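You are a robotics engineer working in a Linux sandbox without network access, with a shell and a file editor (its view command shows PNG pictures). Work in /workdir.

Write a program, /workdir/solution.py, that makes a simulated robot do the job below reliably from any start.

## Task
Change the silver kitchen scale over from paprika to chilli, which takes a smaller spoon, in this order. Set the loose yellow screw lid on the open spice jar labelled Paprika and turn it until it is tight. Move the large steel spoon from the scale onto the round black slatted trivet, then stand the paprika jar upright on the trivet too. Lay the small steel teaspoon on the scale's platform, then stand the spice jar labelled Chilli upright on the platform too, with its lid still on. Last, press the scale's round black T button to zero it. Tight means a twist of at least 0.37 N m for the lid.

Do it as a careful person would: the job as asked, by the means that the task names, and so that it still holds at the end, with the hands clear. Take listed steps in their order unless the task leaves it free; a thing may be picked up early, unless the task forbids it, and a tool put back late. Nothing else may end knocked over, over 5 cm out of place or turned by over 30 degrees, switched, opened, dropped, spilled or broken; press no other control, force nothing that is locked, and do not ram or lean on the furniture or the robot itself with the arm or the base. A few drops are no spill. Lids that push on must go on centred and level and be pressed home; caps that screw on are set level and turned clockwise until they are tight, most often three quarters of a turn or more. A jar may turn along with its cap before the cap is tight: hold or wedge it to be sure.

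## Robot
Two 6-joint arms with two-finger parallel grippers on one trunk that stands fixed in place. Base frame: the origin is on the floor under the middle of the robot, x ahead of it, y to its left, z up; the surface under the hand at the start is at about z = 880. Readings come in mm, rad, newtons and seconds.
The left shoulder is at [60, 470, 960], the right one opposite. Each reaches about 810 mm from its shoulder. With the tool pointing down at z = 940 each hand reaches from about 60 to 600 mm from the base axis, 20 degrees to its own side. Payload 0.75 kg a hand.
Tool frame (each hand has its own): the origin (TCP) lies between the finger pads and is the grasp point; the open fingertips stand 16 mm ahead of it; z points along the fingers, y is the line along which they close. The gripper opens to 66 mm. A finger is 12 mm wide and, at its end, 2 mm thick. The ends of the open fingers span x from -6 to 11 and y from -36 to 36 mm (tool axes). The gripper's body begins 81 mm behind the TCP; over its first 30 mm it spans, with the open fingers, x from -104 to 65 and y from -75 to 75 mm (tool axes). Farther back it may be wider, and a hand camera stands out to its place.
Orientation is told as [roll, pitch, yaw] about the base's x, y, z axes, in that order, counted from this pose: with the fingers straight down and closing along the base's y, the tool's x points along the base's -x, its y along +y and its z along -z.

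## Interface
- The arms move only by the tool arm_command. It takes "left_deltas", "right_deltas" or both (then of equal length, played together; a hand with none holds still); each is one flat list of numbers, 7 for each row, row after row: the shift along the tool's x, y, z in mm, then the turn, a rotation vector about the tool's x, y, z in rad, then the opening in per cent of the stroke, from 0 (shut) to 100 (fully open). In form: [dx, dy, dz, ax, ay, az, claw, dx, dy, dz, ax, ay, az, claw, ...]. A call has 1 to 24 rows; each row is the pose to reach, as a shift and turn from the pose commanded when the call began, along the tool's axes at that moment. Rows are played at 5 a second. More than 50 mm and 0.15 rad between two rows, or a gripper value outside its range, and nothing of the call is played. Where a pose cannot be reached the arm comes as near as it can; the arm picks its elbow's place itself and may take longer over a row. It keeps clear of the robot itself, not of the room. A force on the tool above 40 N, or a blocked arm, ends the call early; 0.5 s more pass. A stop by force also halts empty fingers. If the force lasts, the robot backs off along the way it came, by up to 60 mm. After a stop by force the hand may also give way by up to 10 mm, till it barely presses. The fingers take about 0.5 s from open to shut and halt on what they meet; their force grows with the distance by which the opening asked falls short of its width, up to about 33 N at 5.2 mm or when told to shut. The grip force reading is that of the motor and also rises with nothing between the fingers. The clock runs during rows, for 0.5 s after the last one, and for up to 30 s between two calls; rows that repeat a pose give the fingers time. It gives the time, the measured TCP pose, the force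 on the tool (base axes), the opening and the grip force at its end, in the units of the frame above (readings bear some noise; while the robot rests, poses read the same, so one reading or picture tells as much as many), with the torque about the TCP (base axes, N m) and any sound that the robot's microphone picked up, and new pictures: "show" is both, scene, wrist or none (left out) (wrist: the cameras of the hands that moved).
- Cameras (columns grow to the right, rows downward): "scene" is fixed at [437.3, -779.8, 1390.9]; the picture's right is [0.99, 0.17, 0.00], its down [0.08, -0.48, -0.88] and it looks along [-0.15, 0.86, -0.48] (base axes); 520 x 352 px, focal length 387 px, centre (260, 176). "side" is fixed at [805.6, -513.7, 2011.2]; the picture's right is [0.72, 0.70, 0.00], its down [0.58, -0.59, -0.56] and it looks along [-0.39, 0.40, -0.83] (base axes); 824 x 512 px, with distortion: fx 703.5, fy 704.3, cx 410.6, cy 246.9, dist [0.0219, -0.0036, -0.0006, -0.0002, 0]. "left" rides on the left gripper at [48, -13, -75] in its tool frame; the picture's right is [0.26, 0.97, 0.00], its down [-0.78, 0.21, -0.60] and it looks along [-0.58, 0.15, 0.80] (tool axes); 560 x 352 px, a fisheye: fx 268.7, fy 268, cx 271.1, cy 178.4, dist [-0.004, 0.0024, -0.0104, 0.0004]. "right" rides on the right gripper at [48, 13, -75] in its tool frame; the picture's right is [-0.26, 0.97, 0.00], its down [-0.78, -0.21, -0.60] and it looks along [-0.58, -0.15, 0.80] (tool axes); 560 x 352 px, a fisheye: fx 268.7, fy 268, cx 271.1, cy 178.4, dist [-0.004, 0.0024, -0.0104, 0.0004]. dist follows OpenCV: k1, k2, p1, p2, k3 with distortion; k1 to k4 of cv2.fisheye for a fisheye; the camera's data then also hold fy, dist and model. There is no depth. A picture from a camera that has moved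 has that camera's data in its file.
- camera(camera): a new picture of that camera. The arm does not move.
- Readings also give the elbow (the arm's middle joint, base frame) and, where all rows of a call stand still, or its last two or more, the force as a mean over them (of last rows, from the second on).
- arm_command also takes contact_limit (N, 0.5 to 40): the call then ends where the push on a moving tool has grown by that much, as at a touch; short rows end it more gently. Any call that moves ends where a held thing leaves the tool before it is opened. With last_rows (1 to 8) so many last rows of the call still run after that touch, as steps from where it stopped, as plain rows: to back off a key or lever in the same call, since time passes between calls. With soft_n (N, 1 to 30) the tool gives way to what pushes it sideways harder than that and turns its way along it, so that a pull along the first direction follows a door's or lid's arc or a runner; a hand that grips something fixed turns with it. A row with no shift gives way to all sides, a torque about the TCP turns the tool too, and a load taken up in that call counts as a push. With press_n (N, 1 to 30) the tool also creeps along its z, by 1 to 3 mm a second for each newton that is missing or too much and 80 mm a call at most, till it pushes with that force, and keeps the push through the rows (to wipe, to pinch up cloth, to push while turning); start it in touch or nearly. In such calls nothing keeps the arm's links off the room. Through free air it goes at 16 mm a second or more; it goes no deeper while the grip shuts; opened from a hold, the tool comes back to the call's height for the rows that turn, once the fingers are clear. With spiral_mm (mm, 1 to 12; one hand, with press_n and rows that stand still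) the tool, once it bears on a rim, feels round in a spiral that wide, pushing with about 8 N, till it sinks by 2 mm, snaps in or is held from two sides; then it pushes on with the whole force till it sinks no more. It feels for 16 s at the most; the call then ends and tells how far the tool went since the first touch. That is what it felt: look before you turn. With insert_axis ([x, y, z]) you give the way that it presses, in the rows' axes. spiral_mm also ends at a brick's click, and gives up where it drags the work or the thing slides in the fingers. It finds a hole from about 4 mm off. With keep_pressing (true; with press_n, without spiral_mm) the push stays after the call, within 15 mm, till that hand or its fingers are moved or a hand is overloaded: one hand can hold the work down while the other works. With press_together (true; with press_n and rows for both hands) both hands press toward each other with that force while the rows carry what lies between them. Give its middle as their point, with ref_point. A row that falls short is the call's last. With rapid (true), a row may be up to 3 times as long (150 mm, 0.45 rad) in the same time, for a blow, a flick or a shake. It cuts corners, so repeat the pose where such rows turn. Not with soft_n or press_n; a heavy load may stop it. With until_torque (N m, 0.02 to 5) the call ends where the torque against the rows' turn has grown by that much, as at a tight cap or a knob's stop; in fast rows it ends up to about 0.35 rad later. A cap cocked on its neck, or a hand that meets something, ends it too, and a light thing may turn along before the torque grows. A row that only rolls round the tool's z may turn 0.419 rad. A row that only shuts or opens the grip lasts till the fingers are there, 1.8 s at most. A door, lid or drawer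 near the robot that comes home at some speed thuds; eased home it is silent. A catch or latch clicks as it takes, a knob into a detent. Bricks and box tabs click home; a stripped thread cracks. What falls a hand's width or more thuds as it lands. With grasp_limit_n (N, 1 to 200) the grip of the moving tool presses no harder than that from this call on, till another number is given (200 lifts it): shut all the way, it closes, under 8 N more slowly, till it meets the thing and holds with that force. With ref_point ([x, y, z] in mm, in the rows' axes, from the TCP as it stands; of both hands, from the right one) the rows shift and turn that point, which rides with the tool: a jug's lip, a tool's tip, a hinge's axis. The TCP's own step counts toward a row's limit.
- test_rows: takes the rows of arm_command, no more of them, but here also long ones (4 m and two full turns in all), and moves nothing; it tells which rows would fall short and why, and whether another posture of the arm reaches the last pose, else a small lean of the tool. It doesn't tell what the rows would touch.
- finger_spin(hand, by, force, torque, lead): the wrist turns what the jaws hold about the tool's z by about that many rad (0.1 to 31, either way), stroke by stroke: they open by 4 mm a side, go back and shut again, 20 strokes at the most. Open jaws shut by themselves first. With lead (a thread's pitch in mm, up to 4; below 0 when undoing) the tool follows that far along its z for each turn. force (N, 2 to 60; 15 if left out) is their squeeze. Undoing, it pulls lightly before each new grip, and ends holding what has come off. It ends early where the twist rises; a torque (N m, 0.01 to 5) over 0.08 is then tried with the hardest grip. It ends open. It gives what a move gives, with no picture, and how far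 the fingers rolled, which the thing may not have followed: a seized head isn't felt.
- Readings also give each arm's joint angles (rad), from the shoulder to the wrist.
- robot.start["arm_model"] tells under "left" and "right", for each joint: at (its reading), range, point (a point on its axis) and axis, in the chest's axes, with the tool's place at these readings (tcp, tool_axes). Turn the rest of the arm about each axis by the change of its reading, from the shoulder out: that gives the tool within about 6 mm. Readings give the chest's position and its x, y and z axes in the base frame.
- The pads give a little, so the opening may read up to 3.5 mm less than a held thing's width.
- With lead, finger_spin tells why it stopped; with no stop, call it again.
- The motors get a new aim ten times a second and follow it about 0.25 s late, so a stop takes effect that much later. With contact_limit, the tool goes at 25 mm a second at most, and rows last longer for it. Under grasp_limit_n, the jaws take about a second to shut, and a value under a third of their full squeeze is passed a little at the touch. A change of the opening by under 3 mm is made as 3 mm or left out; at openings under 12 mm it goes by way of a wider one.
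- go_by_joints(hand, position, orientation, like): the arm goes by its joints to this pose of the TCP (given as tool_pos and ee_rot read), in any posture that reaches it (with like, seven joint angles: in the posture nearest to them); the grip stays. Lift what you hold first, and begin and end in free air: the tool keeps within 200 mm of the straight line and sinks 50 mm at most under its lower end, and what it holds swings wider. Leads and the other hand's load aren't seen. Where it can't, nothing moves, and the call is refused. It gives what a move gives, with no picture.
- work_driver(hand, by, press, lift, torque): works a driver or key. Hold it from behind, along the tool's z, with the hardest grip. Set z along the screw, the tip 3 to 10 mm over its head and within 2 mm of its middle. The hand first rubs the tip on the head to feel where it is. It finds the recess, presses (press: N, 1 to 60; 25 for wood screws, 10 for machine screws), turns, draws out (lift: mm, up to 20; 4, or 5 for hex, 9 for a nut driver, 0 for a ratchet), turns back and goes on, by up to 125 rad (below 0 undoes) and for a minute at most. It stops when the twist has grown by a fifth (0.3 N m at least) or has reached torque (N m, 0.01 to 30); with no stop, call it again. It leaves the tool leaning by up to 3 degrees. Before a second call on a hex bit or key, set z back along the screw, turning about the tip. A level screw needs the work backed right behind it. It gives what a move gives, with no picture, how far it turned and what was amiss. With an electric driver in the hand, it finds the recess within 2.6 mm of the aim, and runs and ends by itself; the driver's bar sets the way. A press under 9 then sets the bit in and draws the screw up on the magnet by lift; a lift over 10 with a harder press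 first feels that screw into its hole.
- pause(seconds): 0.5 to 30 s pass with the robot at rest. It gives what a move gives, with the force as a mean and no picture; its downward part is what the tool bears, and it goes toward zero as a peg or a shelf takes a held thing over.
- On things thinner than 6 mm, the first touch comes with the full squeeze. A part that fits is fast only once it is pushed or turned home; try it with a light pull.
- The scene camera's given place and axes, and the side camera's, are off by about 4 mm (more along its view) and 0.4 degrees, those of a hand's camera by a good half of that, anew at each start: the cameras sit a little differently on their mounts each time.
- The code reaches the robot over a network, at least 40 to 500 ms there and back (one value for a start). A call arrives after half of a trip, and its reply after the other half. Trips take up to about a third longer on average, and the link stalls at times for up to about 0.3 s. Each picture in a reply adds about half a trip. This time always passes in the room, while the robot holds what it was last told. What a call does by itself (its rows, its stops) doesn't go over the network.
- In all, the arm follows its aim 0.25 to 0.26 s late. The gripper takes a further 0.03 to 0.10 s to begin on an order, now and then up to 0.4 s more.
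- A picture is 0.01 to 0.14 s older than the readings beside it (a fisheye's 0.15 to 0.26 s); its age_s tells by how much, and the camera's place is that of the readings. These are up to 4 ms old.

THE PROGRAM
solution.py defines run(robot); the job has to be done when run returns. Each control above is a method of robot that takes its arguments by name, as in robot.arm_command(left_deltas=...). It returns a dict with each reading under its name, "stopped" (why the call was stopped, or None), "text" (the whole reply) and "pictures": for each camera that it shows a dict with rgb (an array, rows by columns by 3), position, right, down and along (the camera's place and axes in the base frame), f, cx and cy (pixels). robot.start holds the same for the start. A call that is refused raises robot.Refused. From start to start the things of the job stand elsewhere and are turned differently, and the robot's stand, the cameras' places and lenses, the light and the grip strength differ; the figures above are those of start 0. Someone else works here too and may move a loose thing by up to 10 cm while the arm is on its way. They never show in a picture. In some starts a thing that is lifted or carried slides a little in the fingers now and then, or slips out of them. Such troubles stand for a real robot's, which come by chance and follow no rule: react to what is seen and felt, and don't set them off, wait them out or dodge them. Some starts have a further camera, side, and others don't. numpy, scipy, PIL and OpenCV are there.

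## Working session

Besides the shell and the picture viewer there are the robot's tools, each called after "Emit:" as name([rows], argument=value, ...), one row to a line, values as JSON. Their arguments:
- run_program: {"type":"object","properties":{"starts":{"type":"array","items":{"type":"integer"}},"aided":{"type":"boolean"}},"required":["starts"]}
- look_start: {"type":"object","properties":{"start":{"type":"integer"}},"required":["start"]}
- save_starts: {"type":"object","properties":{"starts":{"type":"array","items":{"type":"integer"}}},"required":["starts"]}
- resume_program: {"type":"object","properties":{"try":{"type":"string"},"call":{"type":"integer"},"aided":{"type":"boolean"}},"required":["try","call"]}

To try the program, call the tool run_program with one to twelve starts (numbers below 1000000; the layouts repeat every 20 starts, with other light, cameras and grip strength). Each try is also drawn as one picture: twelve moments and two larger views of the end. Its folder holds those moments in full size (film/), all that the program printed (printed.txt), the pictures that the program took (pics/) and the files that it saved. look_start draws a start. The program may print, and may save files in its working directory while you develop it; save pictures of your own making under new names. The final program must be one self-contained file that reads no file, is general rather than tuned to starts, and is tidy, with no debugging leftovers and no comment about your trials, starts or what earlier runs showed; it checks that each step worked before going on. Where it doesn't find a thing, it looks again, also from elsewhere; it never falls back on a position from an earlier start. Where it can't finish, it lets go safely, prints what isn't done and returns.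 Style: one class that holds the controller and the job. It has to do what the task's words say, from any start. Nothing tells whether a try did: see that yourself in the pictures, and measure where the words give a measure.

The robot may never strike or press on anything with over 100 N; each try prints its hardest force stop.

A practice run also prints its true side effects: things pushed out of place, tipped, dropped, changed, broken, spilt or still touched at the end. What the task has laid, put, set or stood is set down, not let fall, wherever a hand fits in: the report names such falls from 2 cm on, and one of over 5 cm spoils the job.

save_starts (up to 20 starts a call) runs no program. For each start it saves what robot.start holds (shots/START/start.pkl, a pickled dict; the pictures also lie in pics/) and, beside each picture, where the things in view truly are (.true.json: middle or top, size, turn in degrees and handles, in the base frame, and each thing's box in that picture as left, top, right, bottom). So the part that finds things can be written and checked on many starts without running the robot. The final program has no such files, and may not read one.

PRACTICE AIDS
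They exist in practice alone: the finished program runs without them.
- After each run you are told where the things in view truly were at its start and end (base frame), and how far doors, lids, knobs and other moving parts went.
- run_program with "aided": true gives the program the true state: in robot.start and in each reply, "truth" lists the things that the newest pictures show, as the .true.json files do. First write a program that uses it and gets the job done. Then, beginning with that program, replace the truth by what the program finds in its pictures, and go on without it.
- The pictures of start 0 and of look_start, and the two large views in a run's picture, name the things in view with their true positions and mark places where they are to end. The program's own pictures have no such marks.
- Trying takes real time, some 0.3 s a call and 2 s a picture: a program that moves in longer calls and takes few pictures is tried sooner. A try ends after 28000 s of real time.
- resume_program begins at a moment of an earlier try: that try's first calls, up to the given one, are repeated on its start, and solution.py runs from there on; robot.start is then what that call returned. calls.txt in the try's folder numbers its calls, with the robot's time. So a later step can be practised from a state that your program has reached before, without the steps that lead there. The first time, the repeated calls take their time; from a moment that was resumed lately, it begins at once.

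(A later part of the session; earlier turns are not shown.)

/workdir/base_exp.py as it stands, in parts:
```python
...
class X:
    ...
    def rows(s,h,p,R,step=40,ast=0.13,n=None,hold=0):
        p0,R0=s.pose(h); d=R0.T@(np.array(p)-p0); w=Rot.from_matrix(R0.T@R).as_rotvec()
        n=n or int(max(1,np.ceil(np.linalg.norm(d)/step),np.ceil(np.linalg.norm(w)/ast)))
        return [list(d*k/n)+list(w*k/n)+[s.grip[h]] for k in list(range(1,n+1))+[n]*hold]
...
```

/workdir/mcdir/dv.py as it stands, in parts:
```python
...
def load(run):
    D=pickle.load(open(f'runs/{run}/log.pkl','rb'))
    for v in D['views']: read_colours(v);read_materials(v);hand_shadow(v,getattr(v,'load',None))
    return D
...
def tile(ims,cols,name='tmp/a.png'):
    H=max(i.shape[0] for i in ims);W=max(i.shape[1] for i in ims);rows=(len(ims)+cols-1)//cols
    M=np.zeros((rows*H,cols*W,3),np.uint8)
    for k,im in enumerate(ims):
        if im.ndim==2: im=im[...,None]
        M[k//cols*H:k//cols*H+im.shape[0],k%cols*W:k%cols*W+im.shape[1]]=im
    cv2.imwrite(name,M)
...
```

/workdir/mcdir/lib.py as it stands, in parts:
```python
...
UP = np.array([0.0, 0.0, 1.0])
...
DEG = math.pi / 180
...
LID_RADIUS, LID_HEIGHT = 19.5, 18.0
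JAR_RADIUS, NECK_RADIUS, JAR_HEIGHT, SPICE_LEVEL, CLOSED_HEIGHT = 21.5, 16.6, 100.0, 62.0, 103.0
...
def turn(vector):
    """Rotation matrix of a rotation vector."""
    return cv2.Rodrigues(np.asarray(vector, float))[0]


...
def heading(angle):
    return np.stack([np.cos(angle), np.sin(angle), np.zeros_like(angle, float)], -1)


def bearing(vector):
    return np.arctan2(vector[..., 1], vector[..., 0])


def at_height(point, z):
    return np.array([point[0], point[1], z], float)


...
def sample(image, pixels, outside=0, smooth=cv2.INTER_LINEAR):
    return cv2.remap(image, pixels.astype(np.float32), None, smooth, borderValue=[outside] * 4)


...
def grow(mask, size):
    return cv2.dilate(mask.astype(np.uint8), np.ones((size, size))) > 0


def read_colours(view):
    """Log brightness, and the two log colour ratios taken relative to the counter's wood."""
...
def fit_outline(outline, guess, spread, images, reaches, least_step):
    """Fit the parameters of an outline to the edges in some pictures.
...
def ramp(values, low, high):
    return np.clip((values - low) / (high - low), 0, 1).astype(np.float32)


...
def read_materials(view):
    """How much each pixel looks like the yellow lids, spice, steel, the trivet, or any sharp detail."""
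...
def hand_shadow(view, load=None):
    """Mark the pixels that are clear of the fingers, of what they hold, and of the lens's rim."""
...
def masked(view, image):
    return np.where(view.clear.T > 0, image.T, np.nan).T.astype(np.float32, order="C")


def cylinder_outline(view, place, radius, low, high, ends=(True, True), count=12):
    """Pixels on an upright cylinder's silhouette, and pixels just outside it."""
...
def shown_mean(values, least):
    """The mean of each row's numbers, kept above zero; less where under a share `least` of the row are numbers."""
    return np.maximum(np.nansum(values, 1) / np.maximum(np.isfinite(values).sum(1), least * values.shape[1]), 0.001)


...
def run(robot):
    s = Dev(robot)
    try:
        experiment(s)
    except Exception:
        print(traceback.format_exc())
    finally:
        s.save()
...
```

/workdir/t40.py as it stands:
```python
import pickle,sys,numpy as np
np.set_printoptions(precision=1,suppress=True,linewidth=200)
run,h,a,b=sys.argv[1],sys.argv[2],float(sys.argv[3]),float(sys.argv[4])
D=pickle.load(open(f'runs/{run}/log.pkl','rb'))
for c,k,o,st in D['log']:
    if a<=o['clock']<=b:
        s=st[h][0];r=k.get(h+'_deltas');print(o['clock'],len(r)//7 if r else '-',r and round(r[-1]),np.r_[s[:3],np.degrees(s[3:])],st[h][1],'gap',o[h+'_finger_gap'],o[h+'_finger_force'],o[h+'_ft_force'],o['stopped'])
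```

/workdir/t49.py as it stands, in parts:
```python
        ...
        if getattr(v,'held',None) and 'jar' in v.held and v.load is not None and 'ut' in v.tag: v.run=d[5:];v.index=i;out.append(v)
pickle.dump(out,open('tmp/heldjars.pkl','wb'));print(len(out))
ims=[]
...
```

View /workdir/tmp/a.png

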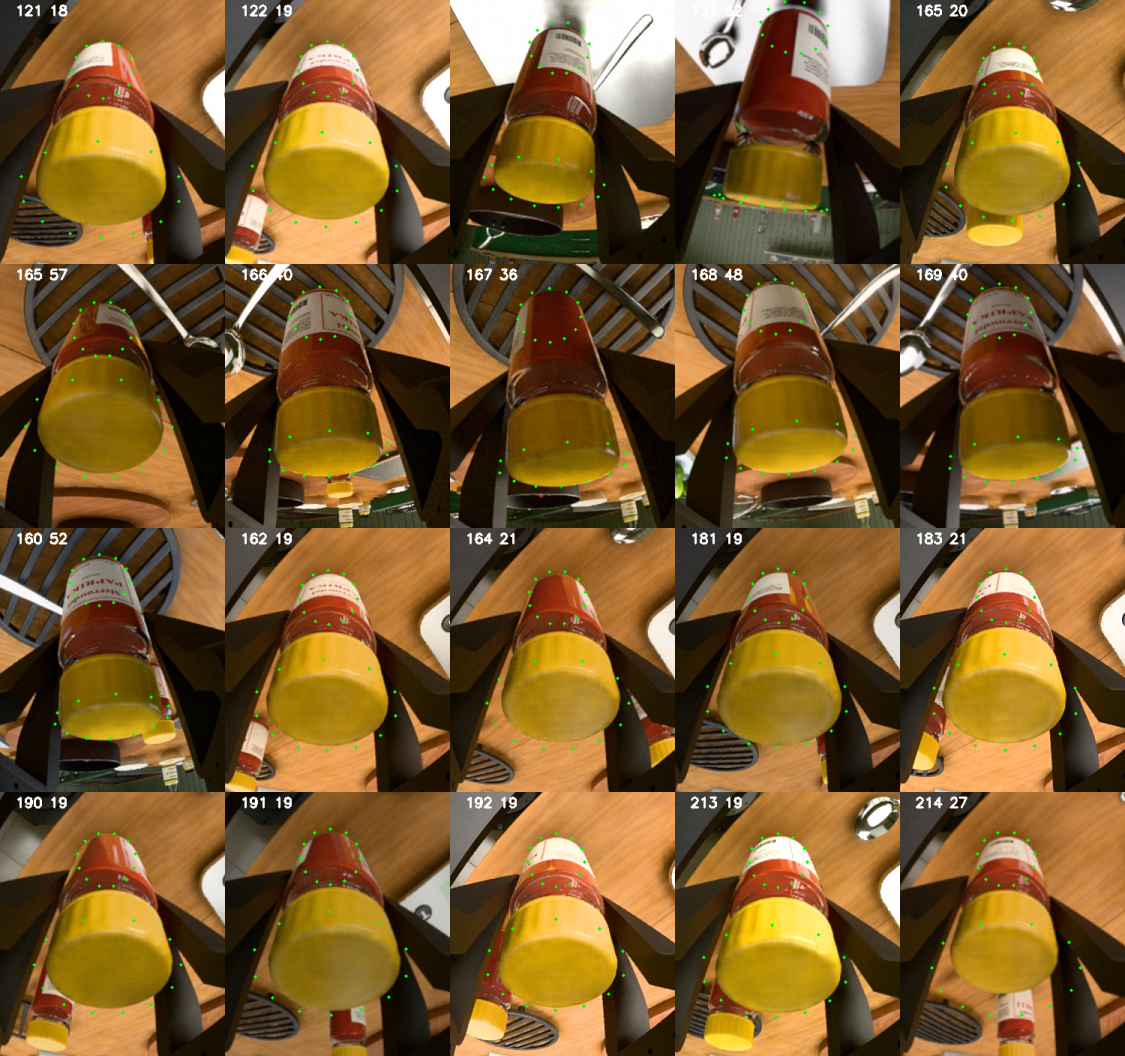

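```bash
cd /workdir; cat > t50.py <<'EOF'
from dv import *
import sys
def gauge_jar(view, foot, height):
    view = SimpleNamespace(**vars(view))
    hand_shadow(view)
    (place, axes), yellow = view.tool, masked(view, view.yellow)
    colour = masked(view, np.dstack([view.light, view.red, view.warm / 2]))

    def outline(top, tilt, *cylinder):
        probe, back = SimpleNamespace(**vars(view)), turn(-tilt * axes[:, 1])
        probe.place, probe.axes = back @ (view.place - top), back @ view.axes
        return cylinder_outline(probe, 0 * top, *cylinder)

    def beyond(image, edge, pixels):
        return sample(image, (edge[0] + pixels * (edge[1] - edge[0]))[None], np.nan)

    lid = LID_RADIUS - 0.3, 0.8 - LID_HEIGHT / 2, LID_HEIGHT / 2 - 1
    middle = foot + (height - LID_HEIGHT / 2) * UP
    guesses = [(place + turn(tilt * axes[:, 1]) @ (middle - slide * UP - place), tilt) for slide in range(-5, 26, 5) for tilt in np.arange(-35, 36, 5) * DEG]
    edges = [outline(*guess, *lid) for guess in guesses]
    scores = [shown_mean(np.hstack([beyond(yellow, edge, -k) - beyond(yellow, edge, k) for k in (8, 16)]), 0.6)[0] for edge in edges]
    middle, tilt = guesses[np.argmax(scores)];t0=tilt
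    middle, share = fit_outline(lambda x: [outline(x, tilt, *lid)], middle, [6, 6, 6], [yellow], (22, 14, 8, 4, 2, 2), 0.12)
    h=heading(bearing(axes[:,1])-math.pi/2)
    piv=foot+62*UP
    t1=math.atan2((middle-piv)@h,(middle-piv)[2])
    tilts=np.arange(-40,40,0.3)*DEG;sc=[]
    for t in tilts:
        e=outline(middle,t,JAR_RADIUS-.5,LID_HEIGHT/2-height+2,LID_HEIGHT/2-height+40,(True,False),16)
        ch=[np.minimum(np.sqrt(np.linalg.norm(beyond(colour,e,o+1.5)-beyond(colour,e,o-1.5),axis=-1)),.8) for o in (0,5,-5)]
        sc.append([shown_mean((ch[0]-ch[1])[:,32:],.6)[0],shown_mean((ch[0]-ch[1])[:,:32],.6)[0]])
    sc=np.array(sc);tot=sc[:,0]+sc[:,1];t2=tilts[tot.argmax()]
    far=abs(tilts-t2)>4*DEG
    return middle,share,t0,t1,t2,tot.max(),tot[far].max(),[outline(middle,t2,*lid)[0],outline(middle,t2,JAR_RADIUS-.5,LID_HEIGHT/2-height+2,LID_HEIGHT/2-height+40,(True,False),16)[0]]
V=pickle.load(open('tmp/heldjars.pkl','rb'));ims=[];rows=[]
for v in V:
    read_colours(v);read_materials(v)
    p,R=v.tool;foot=p+R@v.load[:12].mean(0);H=np.linalg.norm(v.load[-12:].mean(0)-v.load[:12].mean(0));t=time.time()
    m,share,t0,t1,t2,s1,s2,E=gauge_jar(v,foot,H)
    d=turn(-(bearing(R[:,1])-math.pi/2)*UP)@(m-foot-(H-9)*UP);rows.append([*d,share,*np.degrees([t0,t1,t2]),s1,s2])
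    if np.linalg.norm(d)>4 or abs(t2)>4*DEG or share<.45:
        print(v.run,v.index,v.held[:4],d,'%.2f'%share,np.degrees([t0,t1,t2]),'%.2f %.2f'%(s1,s2),'%.2fs'%(time.time()-t))
        im=v.rgb[:,:,::-1].copy()
        for q in np.vstack(E): cv2.circle(im,tuple(q.astype(int)),1,(0,255,0),-1)
        cv2.putText(im,'%s %d'%(v.run[-3:],v.index),(150,20),0,.6,(255,255,255),2);ims.append(cv2.resize(im[:,130:430],None,fx=.8,fy=.8,interpolation=cv2.INTER_AREA))
np.set_printoptions(precision=2);print(np.percentile(rows,[10,50,90],axis=0))
tile(ims[:15],5)
EOF
python3 t50.py
```

```text
009_start121 18 papr [-1.5 -0.4 -1.5] 0.31 [  5.   -2.5 -29.8] 1.00 0.90 0.12s
009_start121 57 chil [-0.8  0.9  0.5] 0.40 [  0.   -1.3 -27.1] 0.80 0.65 0.11s
010_start122 19 papr [16.  -1.4 -4.1] 0.07 [30.  27.   9.5] 0.53 0.43 0.11s
010_start130 28 papr [-0.1 -0.9 -2.2] 0.50 [ -5.   -0.2 -27.1] 0.89 0.47 0.12s
010_start130 48 papr [-2.4 -1.1  0.7] 0.38 [ 0.  -4.1 -1.3] 0.47 0.47 0.11s
012_start160 20 papr [ 0.5 -0.1  0.4] 0.38 [0.  0.7 0.2] 0.91 0.70 0.10s
012_start162 20 papr [12.5 -1.4 -2.1] 0.07 [30.  20.5  6.8] 0.35 0.26 0.11s
012_start165 20 papr [ 0.8 -0.6 -0.6] 0.31 [ 0.   1.3 -0.4] 1.11 0.59 0.12s
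012_start165 45 papr [0.1 0.  3.7] 0.31 [  5.    0.2 -25.3] 0.97 0.56 0.12s
012_start165 51 papr [-1.2  1.2  1.1] 0.45 [  0.   -2.1 -25.3] 1.00 0.73 0.12s
012_start165 57 papr [-0.3  0.5  1.7] 0.36 [ 5.  -0.6  0.2] 0.81 0.80 0.12s
012_start165 67 chil [-0.7  0.7  3.1] 0.36 [  5.   -1.1 -30.1] 1.00 0.84 0.12s
012_start166 50 chil [-2.3  1.5  1.6] 0.43 [ 0.  -4.  -1.3] 0.47 0.34 0.12s
012_start167 21 papr [11.1  2.5 -0. ] 0.19 [ 25.   17.3 -38.5] 0.35 0.27 0.15s
012_start167 36 papr [-2.7 -0.   2. ] 0.43 [ 0.  -4.5 -1.3] 0.57 0.26 0.11s
012_start167 49 chil [-0.7 -0.1  2.3] 0.33 [ 5.  -1.2 -0.7] 1.02 0.97 0.12s
012_start168 20 papr [11.9  3.2 -0.2] 0.14 [25.  18.7  7.1] 0.41 0.23 0.13s
012_start168 58 chil [-3.8  0.2  3.3] 0.24 [ 5.  -6.1 -3.4] 0.95 0.25 0.19s
012_start169 20 papr [ 2.4 -0.8 -9.3] 0.38 [  5.    5.3 -22.6] 0.89 0.88 0.16s
012_start169 40 papr [-0.2  0.6  0.4] 0.40 [ 0.  -0.3 -0.1] 0.59 0.22 0.14s
012_start169 50 chil [13.6 -3.8 -1.1] 0.26 [ 25.   23.7 -40. ] 0.45 0.35 0.12s
015_start160 22 papr [0.1 1.4 0.4] 0.43 [  0.    0.1 -28.9] 0.85 0.75 0.12s
015_start160 52 papr [9.6 4.7 3.9] 0.21 [15.  15.  23.6] 0.27 0.24 0.11s
015_start160 60 chil [-0.6  0.5  1.8] 0.40 [  0.   -1.  -28.6] 0.90 0.83 0.12s
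015_start160 64 chil [-0.8  0.2  0.5] 0.40 [  0.   -1.4 -25.6] 0.89 0.81 0.12s
015_start162 19 papr [11.3  4.3 -1. ] 0.12 [25.  18.1  5.9] 0.33 0.24 0.12s
015_start162 44 chil [2.2 4.4 3.8] 0.17 [5.  3.6 5. ] 0.19 0.15 0.13s
015_start164 21 papr [ 1.7  0.6 -1.9] 0.50 [  0.    2.8 -29.5] 0.80 0.71 0.13s
015_start164 38 papr [-4.4  0.5  1.7] 0.40 [ 0.  -7.4 -1. ] 0.64 0.27 0.12s
015_start164 46 chil [ 0.5  0.9 -0.8] 0.48 [  0.    0.9 -27.1] 1.03 0.50 0.12s
015_start181 19 papr [-0.9  0.6  1.6] 0.40 [  0.   -1.4 -28.3] 0.78 0.68 0.13s
015_start181 44 chil [-1.1  0.9  3.9] 0.33 [  5.   -1.7 -26.5] 1.04 0.47 0.13s
015_start183 21 papr [ 9.2  1.5 -0.1] 0.12 [30.  14.6  5.6] 0.56 0.40 0.12s
015_start183 38 papr [-2.6 -0.5  3.3] 0.21 [ 5.  -4.1 -2.2] 0.61 0.32 0.13s
015_start183 46 chil [12.4  1.  -1.7] 0.07 [30.  22.2 -2.5] 0.41 0.27 0.13s
015_start190 19 papr [16.7 -4.3 -3.8] 0.09 [ 30.   27.7 -38.5] 0.42 0.22 0.12s
015_start190 36 papr [-3.2 -1.8  2.1] 0.50 [ 0.  -5.4 -1. ] 0.28 0.25 0.11s
015_start191 19 papr [ 0.4  1.2 -0.5] 0.40 [  0.    0.6 -26.8] 0.75 0.69 0.13s
015_start191 36 papr [-1.7  0.8  1.5] 0.43 [ 0.  -2.9  0.2] 0.61 0.27 0.12s
015_start191 47 chil [-4.9 -1.3  1.9] 0.43 [ 0.  -8.3 -4. ] 0.99 0.24 0.12s
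015_start192 19 papr [0.7 0.2 2. ] 0.38 [5.  1.1 0.2] 0.90 0.88 0.13s
015_start192 36 papr [-3.2 -1.   2.5] 0.38 [ 0.  -5.3 -0.4] 0.40 0.39 0.14s
015_start192 44 chil [-7.7  1.6  4. ] 0.36 [  5.  -12.1  -4.9] 0.60 0.30 0.14s
018_start213 19 papr [0.3 0.4 1.7] 0.38 [5.  0.4 0.5] 1.09 0.84 0.14s
018_start213 44 chil [-3.8  0.1  2.8] 0.36 [ 0.  -6.3 -1. ] 0.69 0.33 0.13s
018_start214 27 papr [ 1.6 -0.6 -5.1] 0.14 [ 15.    3.1 -27.4] 0.48 0.40 0.13s
018_start214 44 papr [-1.7 -0.9  3.5] 0.64 [-5.  -2.8 -0.1] 0.56 0.26 0.14s
018_start214 52 chil [-7.6  1.9  4.1] 0.26 [  5.  -11.9  -2.5] 0.43 0.29 0.14s
018_start215 19 papr [-0.4 -0.7  1. ] 0.40 [  0.   -0.7 -30.1] 0.78 0.67 0.14s
018_start215 32 papr [-0.6 -0.5  1.3] 0.33 [  0.   -1.  -27.4] 0.96 0.50 0.13s
018_start216 19 papr [-0.3 -0.5 -0. ] 0.43 [ 0.  -0.5  0.2] 0.83 0.70 0.12s
018_start216 36 papr [-5.4  0.9  2.7] 0.48 [ 0.  -8.8 -1.6] 0.81 0.38 0.11s
018_start216 44 chil [-7.6  1.5  2.4] 0.45 [  0.  -12.4  -3.4] 0.38 0.31 0.13s
018_start217 19 papr [0.1 0.3 0.1] 0.38 [ 0.   0.2 -0.1] 0.77 0.67 0.12s
018_start217 36 papr [-4.4 -0.6  2.9] 0.43 [  0.   -7.1 -23.5] 0.39 0.34 0.12s
018_start217 44 chil [ 6.7 -1.   3.4] 0.16 [15.  10.7  4.4] 0.68 0.34 0.12s
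018_start218 20 papr [ 1.3  0.5 -2.1] 0.40 [5.  2.1 0.8] 1.01 0.84 0.13s
018_start218 37 papr [-2.6  0.9  5.6] 0.45 [ 0. -4. -1.] 0.63 0.38 0.13s
018_start218 45 chil [-0.7  0.5  0.7] 0.48 [  0.   -1.2 -24.4] 0.98 0.44 0.12s
018_start219 27 papr [ 0.4 -0.7  0.2] 0.40 [  0.    0.7 -30.7] 0.77 0.57 0.13s
018_start219 54 papr [-6.9 -0.2  4.4] 0.26 [  5.  -10.7  -2.8] 0.39 0.27 0.13s
018_start219 62 chil [ 0.1 -0.7  0.4] 0.43 [  0.    0.2 -28. ] 0.95 0.47 0.14s
019_start305 19 papr [ 0.3 -0.9 -0.5] 0.31 [ 0.   0.4 -0.4] 1.18 0.75 0.14s
019_start305 36 papr [-0.7  1.4 -0.2] 0.43 [  0.   -1.3 -27.1] 0.97 0.73 0.12s
019_start305 44 chil [0.1 0.1 1.8] 0.36 [  5.    0.2 -25.9] 0.78 0.75 0.12s
019_start306 36 papr [ -5.8  -2.3 -17.3] 0.62 [-35.  -21.6 -25.3] 0.45 0.35 0.12s
019_start307 20 papr [-0.5 -0.4  0.5] 0.40 [  0.   -0.9 -28.9] 0.82 0.68 0.13s
019_start307 33 papr [-4.5  0.   3.7] 0.26 [ 5.  -7.3 -1.9] 0.77 0.27 0.11s
019_start307 41 chil [-0.5  1.1  1.3] 0.45 [  0.   -0.8 -27.4] 1.02 0.66 0.12s
019_start308 36 papr [-1.9 -1.5  1.7] 0.43 [ 0.  -3.2 -0.1] 0.59 0.28 0.12s
019_start308 44 chil [-2.3 -1.5  1.8] 0.40 [ 0.  -3.9 -2.5] 0.79 0.37 0.12s
019_start309 19 papr [ 1.   0.5 -1.5] 0.40 [ 0.   1.6 -0.1] 0.90 0.80 0.12s
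019_start309 36 papr [-0.7 -0.3  0.9] 0.40 [ 0.  -1.3 -0.1] 0.65 0.33 0.13s
019_start309 44 chil [ 0.4  0.4 -0.3] 0.45 [  0.    0.7 -28.6] 1.01 0.55 0.13s
019_start329 19 papr [ 0.8 -0.6 -0.6] 0.43 [ 0.   1.3 -0.7] 0.91 0.76 0.13s
019_start329 40 papr [-3.7 -0.6  3.4] 0.26 [ 5.  -6.  -1.9] 0.51 0.29 0.13s
019_start329 48 chil [ 0.2  1.6 -0.7] 0.45 [  0.    0.4 -30.4] 0.76 0.58 0.14s
[[ -4.32  -1.25  -1.7    0.17   0.    -7.06 -28.9    0.39   0.25]
 [ -0.57   0.08   0.96   0.4    0.    -0.98  -1.45   0.77   0.41]
 [  8.95   1.51   3.53   0.5   15.    14.19   0.5    1.     0.81]]
```

View /workdir/tmp/a.png

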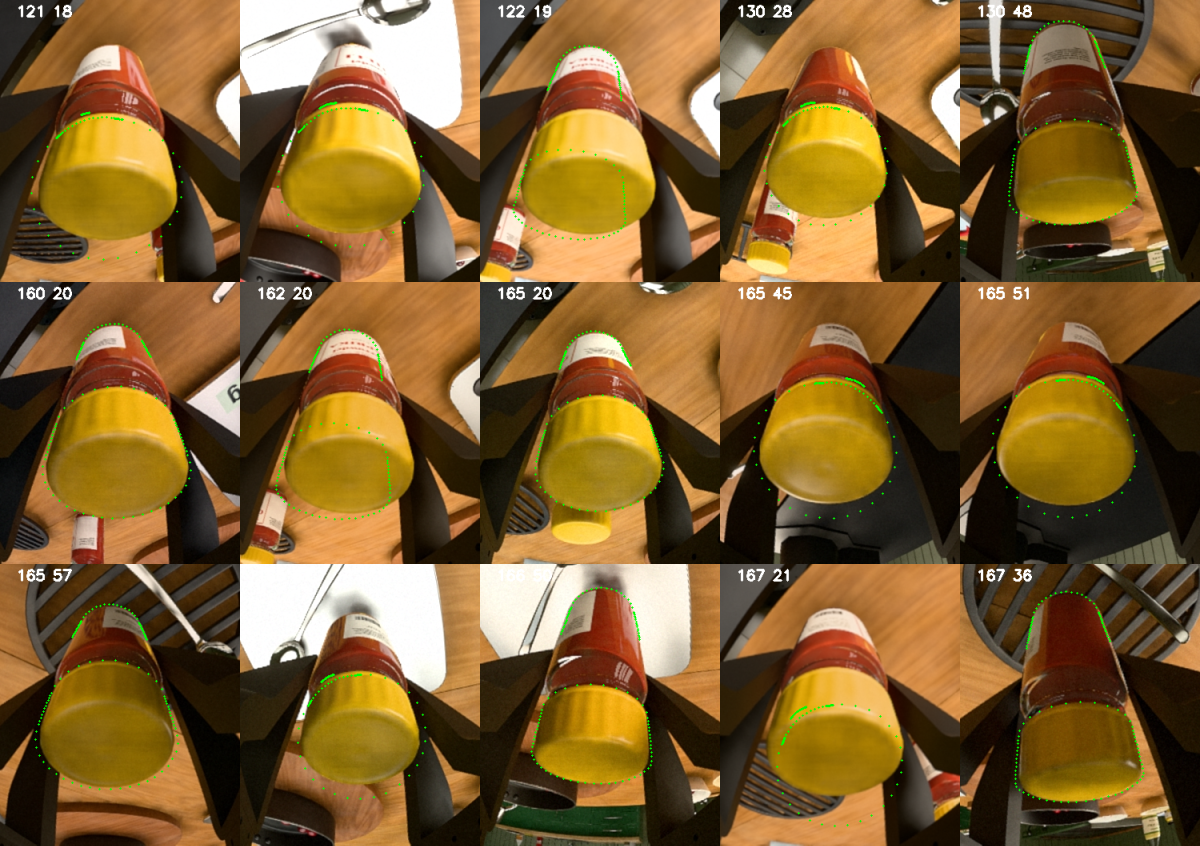

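```bash
cd /workdir; cat > t51.py <<'EOF'
from dv import *
V=pickle.load(open('tmp/heldjars.pkl','rb'));ims=[]
pick={('122',19),('162',20),('167',21),('169',50),('160',52),('306',36),('214',27),('162',44)}
for v in V:
    if (v.run[-3:],v.index) in pick:
        read_colours(v);read_materials(v)
        c=lambda im:cv2.resize(im[:,130:430],None,fx=.5,fy=.5,interpolation=cv2.INTER_AREA)
        f=lambda x,a,b:np.repeat((255*ramp(x,a,b)).astype(np.uint8)[...,None],3,2)
        ims+=[c(v.rgb[:,:,::-1]),c(f(v.yellow,0,1)),c(f(v.red,-.5,.9)),c(f(v.warm,-1,1.5))]
tile(ims,8)
EOF
python3 t51.py
```

```text
(no output)
```

View /workdir/tmp/a.png

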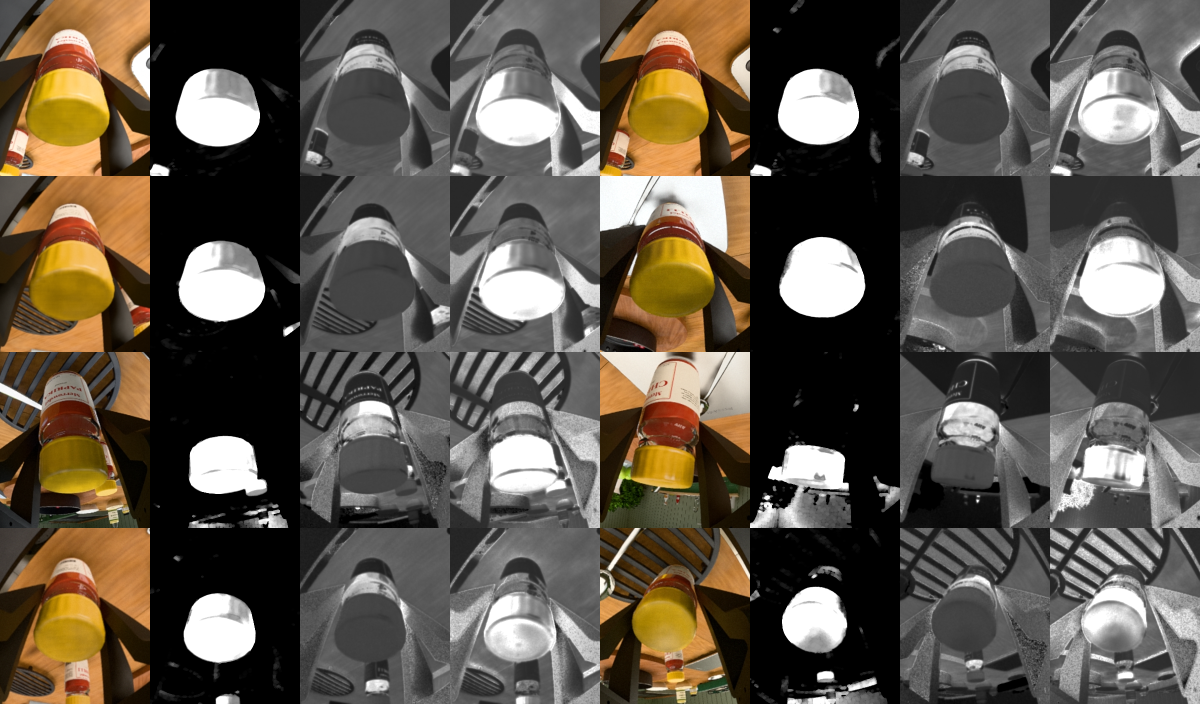

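```bash
cd /workdir; python3 - <<'EOF'
s=open('t50.py').read()
i=s.index('def gauge_jar');j=s.index('V=pickle')
s=s[:i]+'''def gauge_jar(view, foot, height):
    view = SimpleNamespace(**vars(view))
    hand_shadow(view)
    view.clear *= ~grow(view.yellow > 0.5, 9)
    (place, axes), colour = view.tool, masked(view, np.dstack([view.light, view.red, view.warm / 2]))
    lid = LID_RADIUS - 0.3, 0.8 - LID_HEIGHT / 2, LID_HEIGHT / 2 - 1
    body = JAR_RADIUS - 0.5, LID_HEIGHT / 2 - height + 2, LID_HEIGHT / 2 - height + 40, (True, False), 16

    def outline(middle, tilt, cylinder):
        probe, back = SimpleNamespace(**vars(view)), turn(-tilt * axes[:, 1])
        probe.place, probe.axes = back @ (view.place - middle), back @ view.axes
        return cylinder_outline(probe, 0 * middle, *cylinder)

    def covered(guess):
        inside = cv2.fillConvexPoly(np.zeros_like(view.yellow), cv2.convexHull(outline(*guess, lid)[0].astype(np.int32)), 1)
        return (inside * (view.yellow - 0.5)).sum()

    def edge(tilt):
        pixels, outside = outline(middle, tilt, body)
        across = sample(colour, pixels + np.array([-1.5, 1.5, 3.5, 6.5])[:, None, None] * (outside - pixels), np.nan)
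        changes = np.minimum(np.sqrt(np.linalg.norm(across[::2] - across[1::2], axis=-1)), 0.8)
        return shown_mean((changes[0] - changes[1]).reshape(3, -1), 0.6) @ [0.5, 0.5, 1]

    pad = at_height(foot, place[2] - 6)
    middle, tilt = max(((pad + turn(tilt * axes[:, 1]) @ UP * (foot[2] + height - LID_HEIGHT / 2 - pad[2] - slide), tilt)
                        for slide in range(-4, 25, 4) for tilt in np.arange(-36, 37, 4) * DEG), key=covered);t0=tilt
    middle, share = fit_outline(lambda x: [outline(x, tilt, lid)], middle, [3, 3, 3], [view.yellow], (16, 8, 4, 4), 0.1)
    tilts=tilt+np.arange(-14,14,0.3)*DEG;tot=np.array([edge(t) for t in tilts]);t2=tilts[tot.argmax()]
    h=heading(bearing(axes[:,1])-math.pi/2);t1=math.atan2((middle-pad)@h,(middle-pad)[2])
    far=abs(tilts-t2)>4*DEG
    return middle,share,t0,t1,t2,tot.max(),tot[far].max(),[outline(middle,t2,lid)[0],outline(middle,t2,body)[0]]
'''+s[j:].replace("np.linalg.norm(d)>4 or abs(t2)>4*DEG or share<.45","np.linalg.norm(d)>6 or abs(t2)>3.5*DEG or share<.2 or s1<1.15*s2").replace('[10,50,90]','[2,10,50,90,98]')
open('t50.py','w').write(s)
EOF
python3 t50.py | tail -32
```

```text
012_start168 20 papr [ 0.3 -0.8  0. ] 0.78 [0.  0.4 0.7] 0.51 0.49 0.12s
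012_start169 20 papr [  2.8  -0.2 -10.7] 0.60 [ 8.   6.3 -0.3] 0.83 0.19 0.11s
012_start169 50 chil [-1.   2.6 -1. ] 0.67 [-4.  -1.8 -9.6] 0.40 0.37 0.11s
015_start164 46 chil [ 0.4  1.2 -0.8] 0.83 [  0.    0.8 -10.1] 0.45 0.36 0.13s
018_start214 27 papr [  5.2   0.4 -10.6] 0.57 [ 8.  11.9  0.9] 0.53 0.23 0.12s
018_start218 45 chil [-0.3  0.3  0.3] 0.73 [ 0.  -0.6 -0.5] 0.45 0.42 0.13s
018_start219 62 chil [ 0.2 -0.5  0.3] 0.82 [  0.    0.3 -10.7] 0.47 0.43 0.12s
019_start306 36 papr [ -4.7  -2.4 -16.8] 0.57 [-16.  -15.7 -24. ] 0.59 0.17 0.13s
019_start309 44 chil [ 0.2  0.5 -0.3] 0.80 [  0.    0.4 -11. ] 0.48 0.34 0.12s
019_start329 48 chil [ 0.1  1.7 -0.7] 0.60 [ 0.   0.2 -0.2] 0.54 0.50 0.12s
[[ -2.34  -1.45 -10.64   0.4   -4.72  -3.85 -10.75   0.4    0.18]
 [ -1.41  -0.86  -1.26   0.5    0.    -2.49  -0.98   0.48   0.23]
 [ -0.04   0.16   0.1    0.67   0.    -0.07  -0.1    0.64   0.34]
 [  1.1    1.19   1.25   0.82   4.     1.95   0.7    0.89   0.44]
 [  2.17   1.75   2.16   0.85   4.72   4.18   1.1    1.04   0.52]]
```

View /workdir/tmp/a.png

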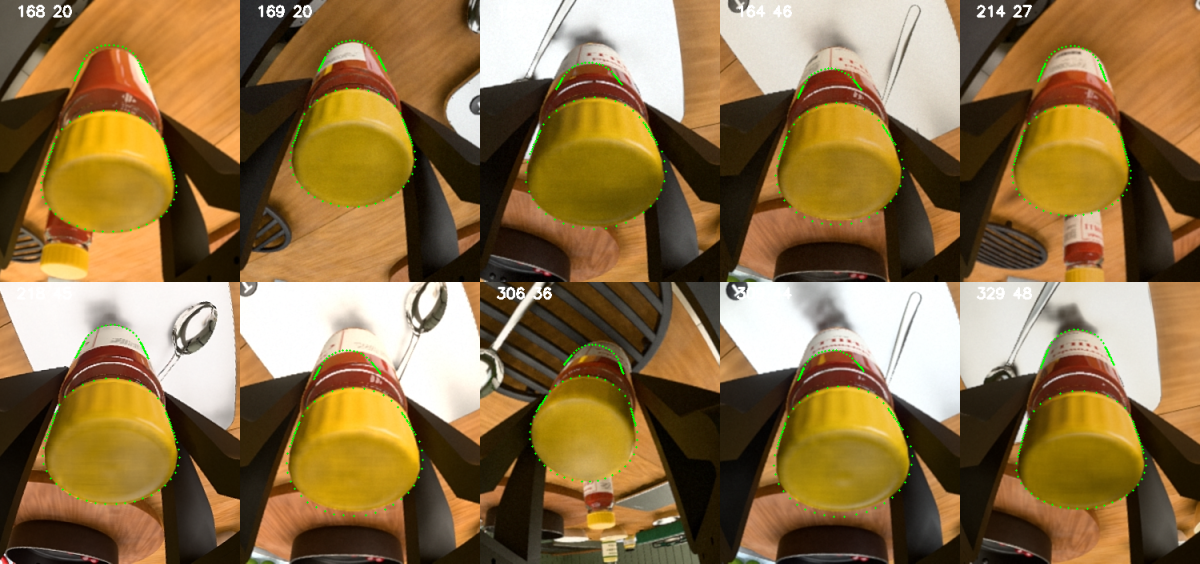

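```bash
cd /workdir; sed -i 's|return shown_mean((changes\[0\] - changes\[1\]).reshape(3, -1), 0.6) @ \[0.5, 0.5, 1\]|a,b,c=shown_mean((changes[0] - changes[1]).reshape(3, -1), 0.6);return math.sqrt((a+b)*c/2)|; s/height + 40, (True/height + 60, (True/' t50.py; python3 t50.py | tail -14; python3 t40.py 019_start329 right 300 335 | cut -c1-130; grep -A8 SETBACK runs/019_start329/notes.txt | cut -c1-130; grep FAIL mcdir/mix.txt | cut -c1-250
```

```text
012_start169 20 papr [  2.8  -0.2 -10.7] 0.60 [ 8.   6.3 -0.3] 0.37 0.09 0.11s
012_start169 50 chil [-1.   2.6 -1. ] 0.67 [-4.  -1.8  4.8] 0.16 0.12 0.12s
018_start214 27 papr [  5.2   0.4 -10.6] 0.57 [ 8.  11.9  0.6] 0.22 0.09 0.18s
019_start306 36 papr [ -4.7  -2.4 -16.8] 0.57 [-16.  -15.7 -23.7] 0.29 0.10 0.11s
019_start309 44 chil [ 0.2  0.5 -0.3] 0.80 [  0.    0.4 -10.7] 0.20 0.20 0.12s
[[ -2.34  -1.45 -10.64   0.4   -4.72  -3.85  -3.81   0.19   0.06]
 [ -1.41  -0.86  -1.26   0.5    0.    -2.49  -0.8    0.22   0.08]
 [ -0.04   0.16   0.1    0.67   0.    -0.07  -0.05   0.31   0.12]
 [  1.1    1.19   1.25   0.82   4.     1.95   0.8    0.43   0.18]
 [  2.17   1.75   2.16   0.85   4.72   4.18   1.35   0.51   0.2 ]]
300.8 2 55 [358.1   0.5 898.4  -1.9  -0.1] None gap 36.1 0.1 [-13.7, -24.8, -2.4] None
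301.8 2 55 [358.7   2.3 898.7  -1.8  -0.1] None gap 36.1 0.1 [-14.0, -25.2, -3.2] None
302.7 2 55 [358.3   1.6 896.   -1.8   0. ] None gap 36.1 0.5 [17.4, 26.9, 2.9] None
303.7 2 55 [358.    1.5 896.   -1.7   0.1] None gap 36.1 0.2 [16.9, 26.8, 1.1] None
305.1 3 0 [357.6   1.2 895.9  -1.7   0.1] None gap 7.9 33.0 [16.1, 24.8, 0.9] None
308.1 19 0 [314.4 -74.9 930.7  -0.3  -0.1] large spoon gap 0.0 25.8 [-4.2, -6.9, -1.6] stopped in row 9 (right hand): the held thi
314.7 22 0 [359.3 -51.2 921.6 105.2   0.5] large spoon gap 0.0 25.8 [1.7, 3.8, 6.5] None
315.7 2 0 [359.9 -50.5 912.9 105.4   0.8] large spoon gap 0.0 25.5 [1.7, 5.3, 19.3] None
316.7 2 0 [359.9 -50.  912.9 105.3   1.1] large spoon gap 0.0 25.9 [0.0, 2.5, 7.9] None
318.1 3 55 [359.4 -51.  912.8 105.2   0.9] large spoon gap 36.1 0.0 [-9.5, -11.9, 1.1] None
320.9 11 55 [ 371.3  -97.1 1029.   105.1    0.7] None gap 36.1 0.0 [16.8, 21.8, 7.2] None
322.2 3 100 [ 371.4  -97.9 1028.9  105.1    0.7] None gap 66.0 0.2 [10.5, 11.9, 0.0] None
328.0 12 100 [ 232.4 -224.6 1083.7   54.9    0.2] None gap 66.0 0.0 [9.2, 10.5, 4.5] None
331.8 12 100 [ 292.8  -55.9 1037.9    6.5   -0.1] None gap 66.0 0.0 [-10.4, -20.2, -8.9] None
SETBACK the right arm stopped short: stopped in row 9 (right hand): the held thing left the tool; the commanded pose is now the me
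  carry 20 gap 0.0 z 932.0 932.0 mid [338.1 -63.5 931.9  55.1  -0.1] 0.0s
      step 5.0 16.8 [7.1 4.2] [0.6 2.7]
  touch 16.8 [0.6 2.7] [1.7, 5.3, 19.3] gap 0.0
  look 31 right set_down/set_aside call 189 t 322.2 n 64 [-0.3 -0.5  0.1]
    see large spoon [31] ['1.62 [356.5 -47.9 880. ] 7', '1.60 [362.6 -46.9 880. ] 7']
  look 32 right view_of/look_around call 191 t 328.0 n 127 [0.9 0.2 0. ]
    see trivet [32] ['0.89 [ 264.9 -175.   898. ] -86']
LEG large spoon right [337.7 -50.1 897.2   6.7   0. ] -> [ 252.3 -195.9  915.2    4.     0. ] 0.0s
1017 FAIL legs 2 least (25.2, 'teaspoon/lid') high 0 [] ["a pose is out of the left arm's reach"] not done: tighten the lid; move the large spoon to
1073 FAIL legs 2 least (17.7, 'chilli jar/lid') high 0 [] ["a pose is out of the right arm's reach"] not done: tighten the lid; move the large spoon to
1086 FAIL legs 2 least (23.6, 'teaspoon/lid') high 0 [] ["a pose is out of the left arm's reach"] not done: tighten the lid; move the large spoon to
1137 FAIL legs 2 least (11.3, 'chilli jar/lid') high 0 [] ["a pose is out of the right arm's reach"] not done: tighten the lid; move the large spoon to
1142 FAIL legs 4 least (18.0, 'paprika jar/large spoon') high 77 ['shove large spoon [431. -18.]'] ['no hand has room to move the large spoon'] not done: move the large spoon to the trivet; stan
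```

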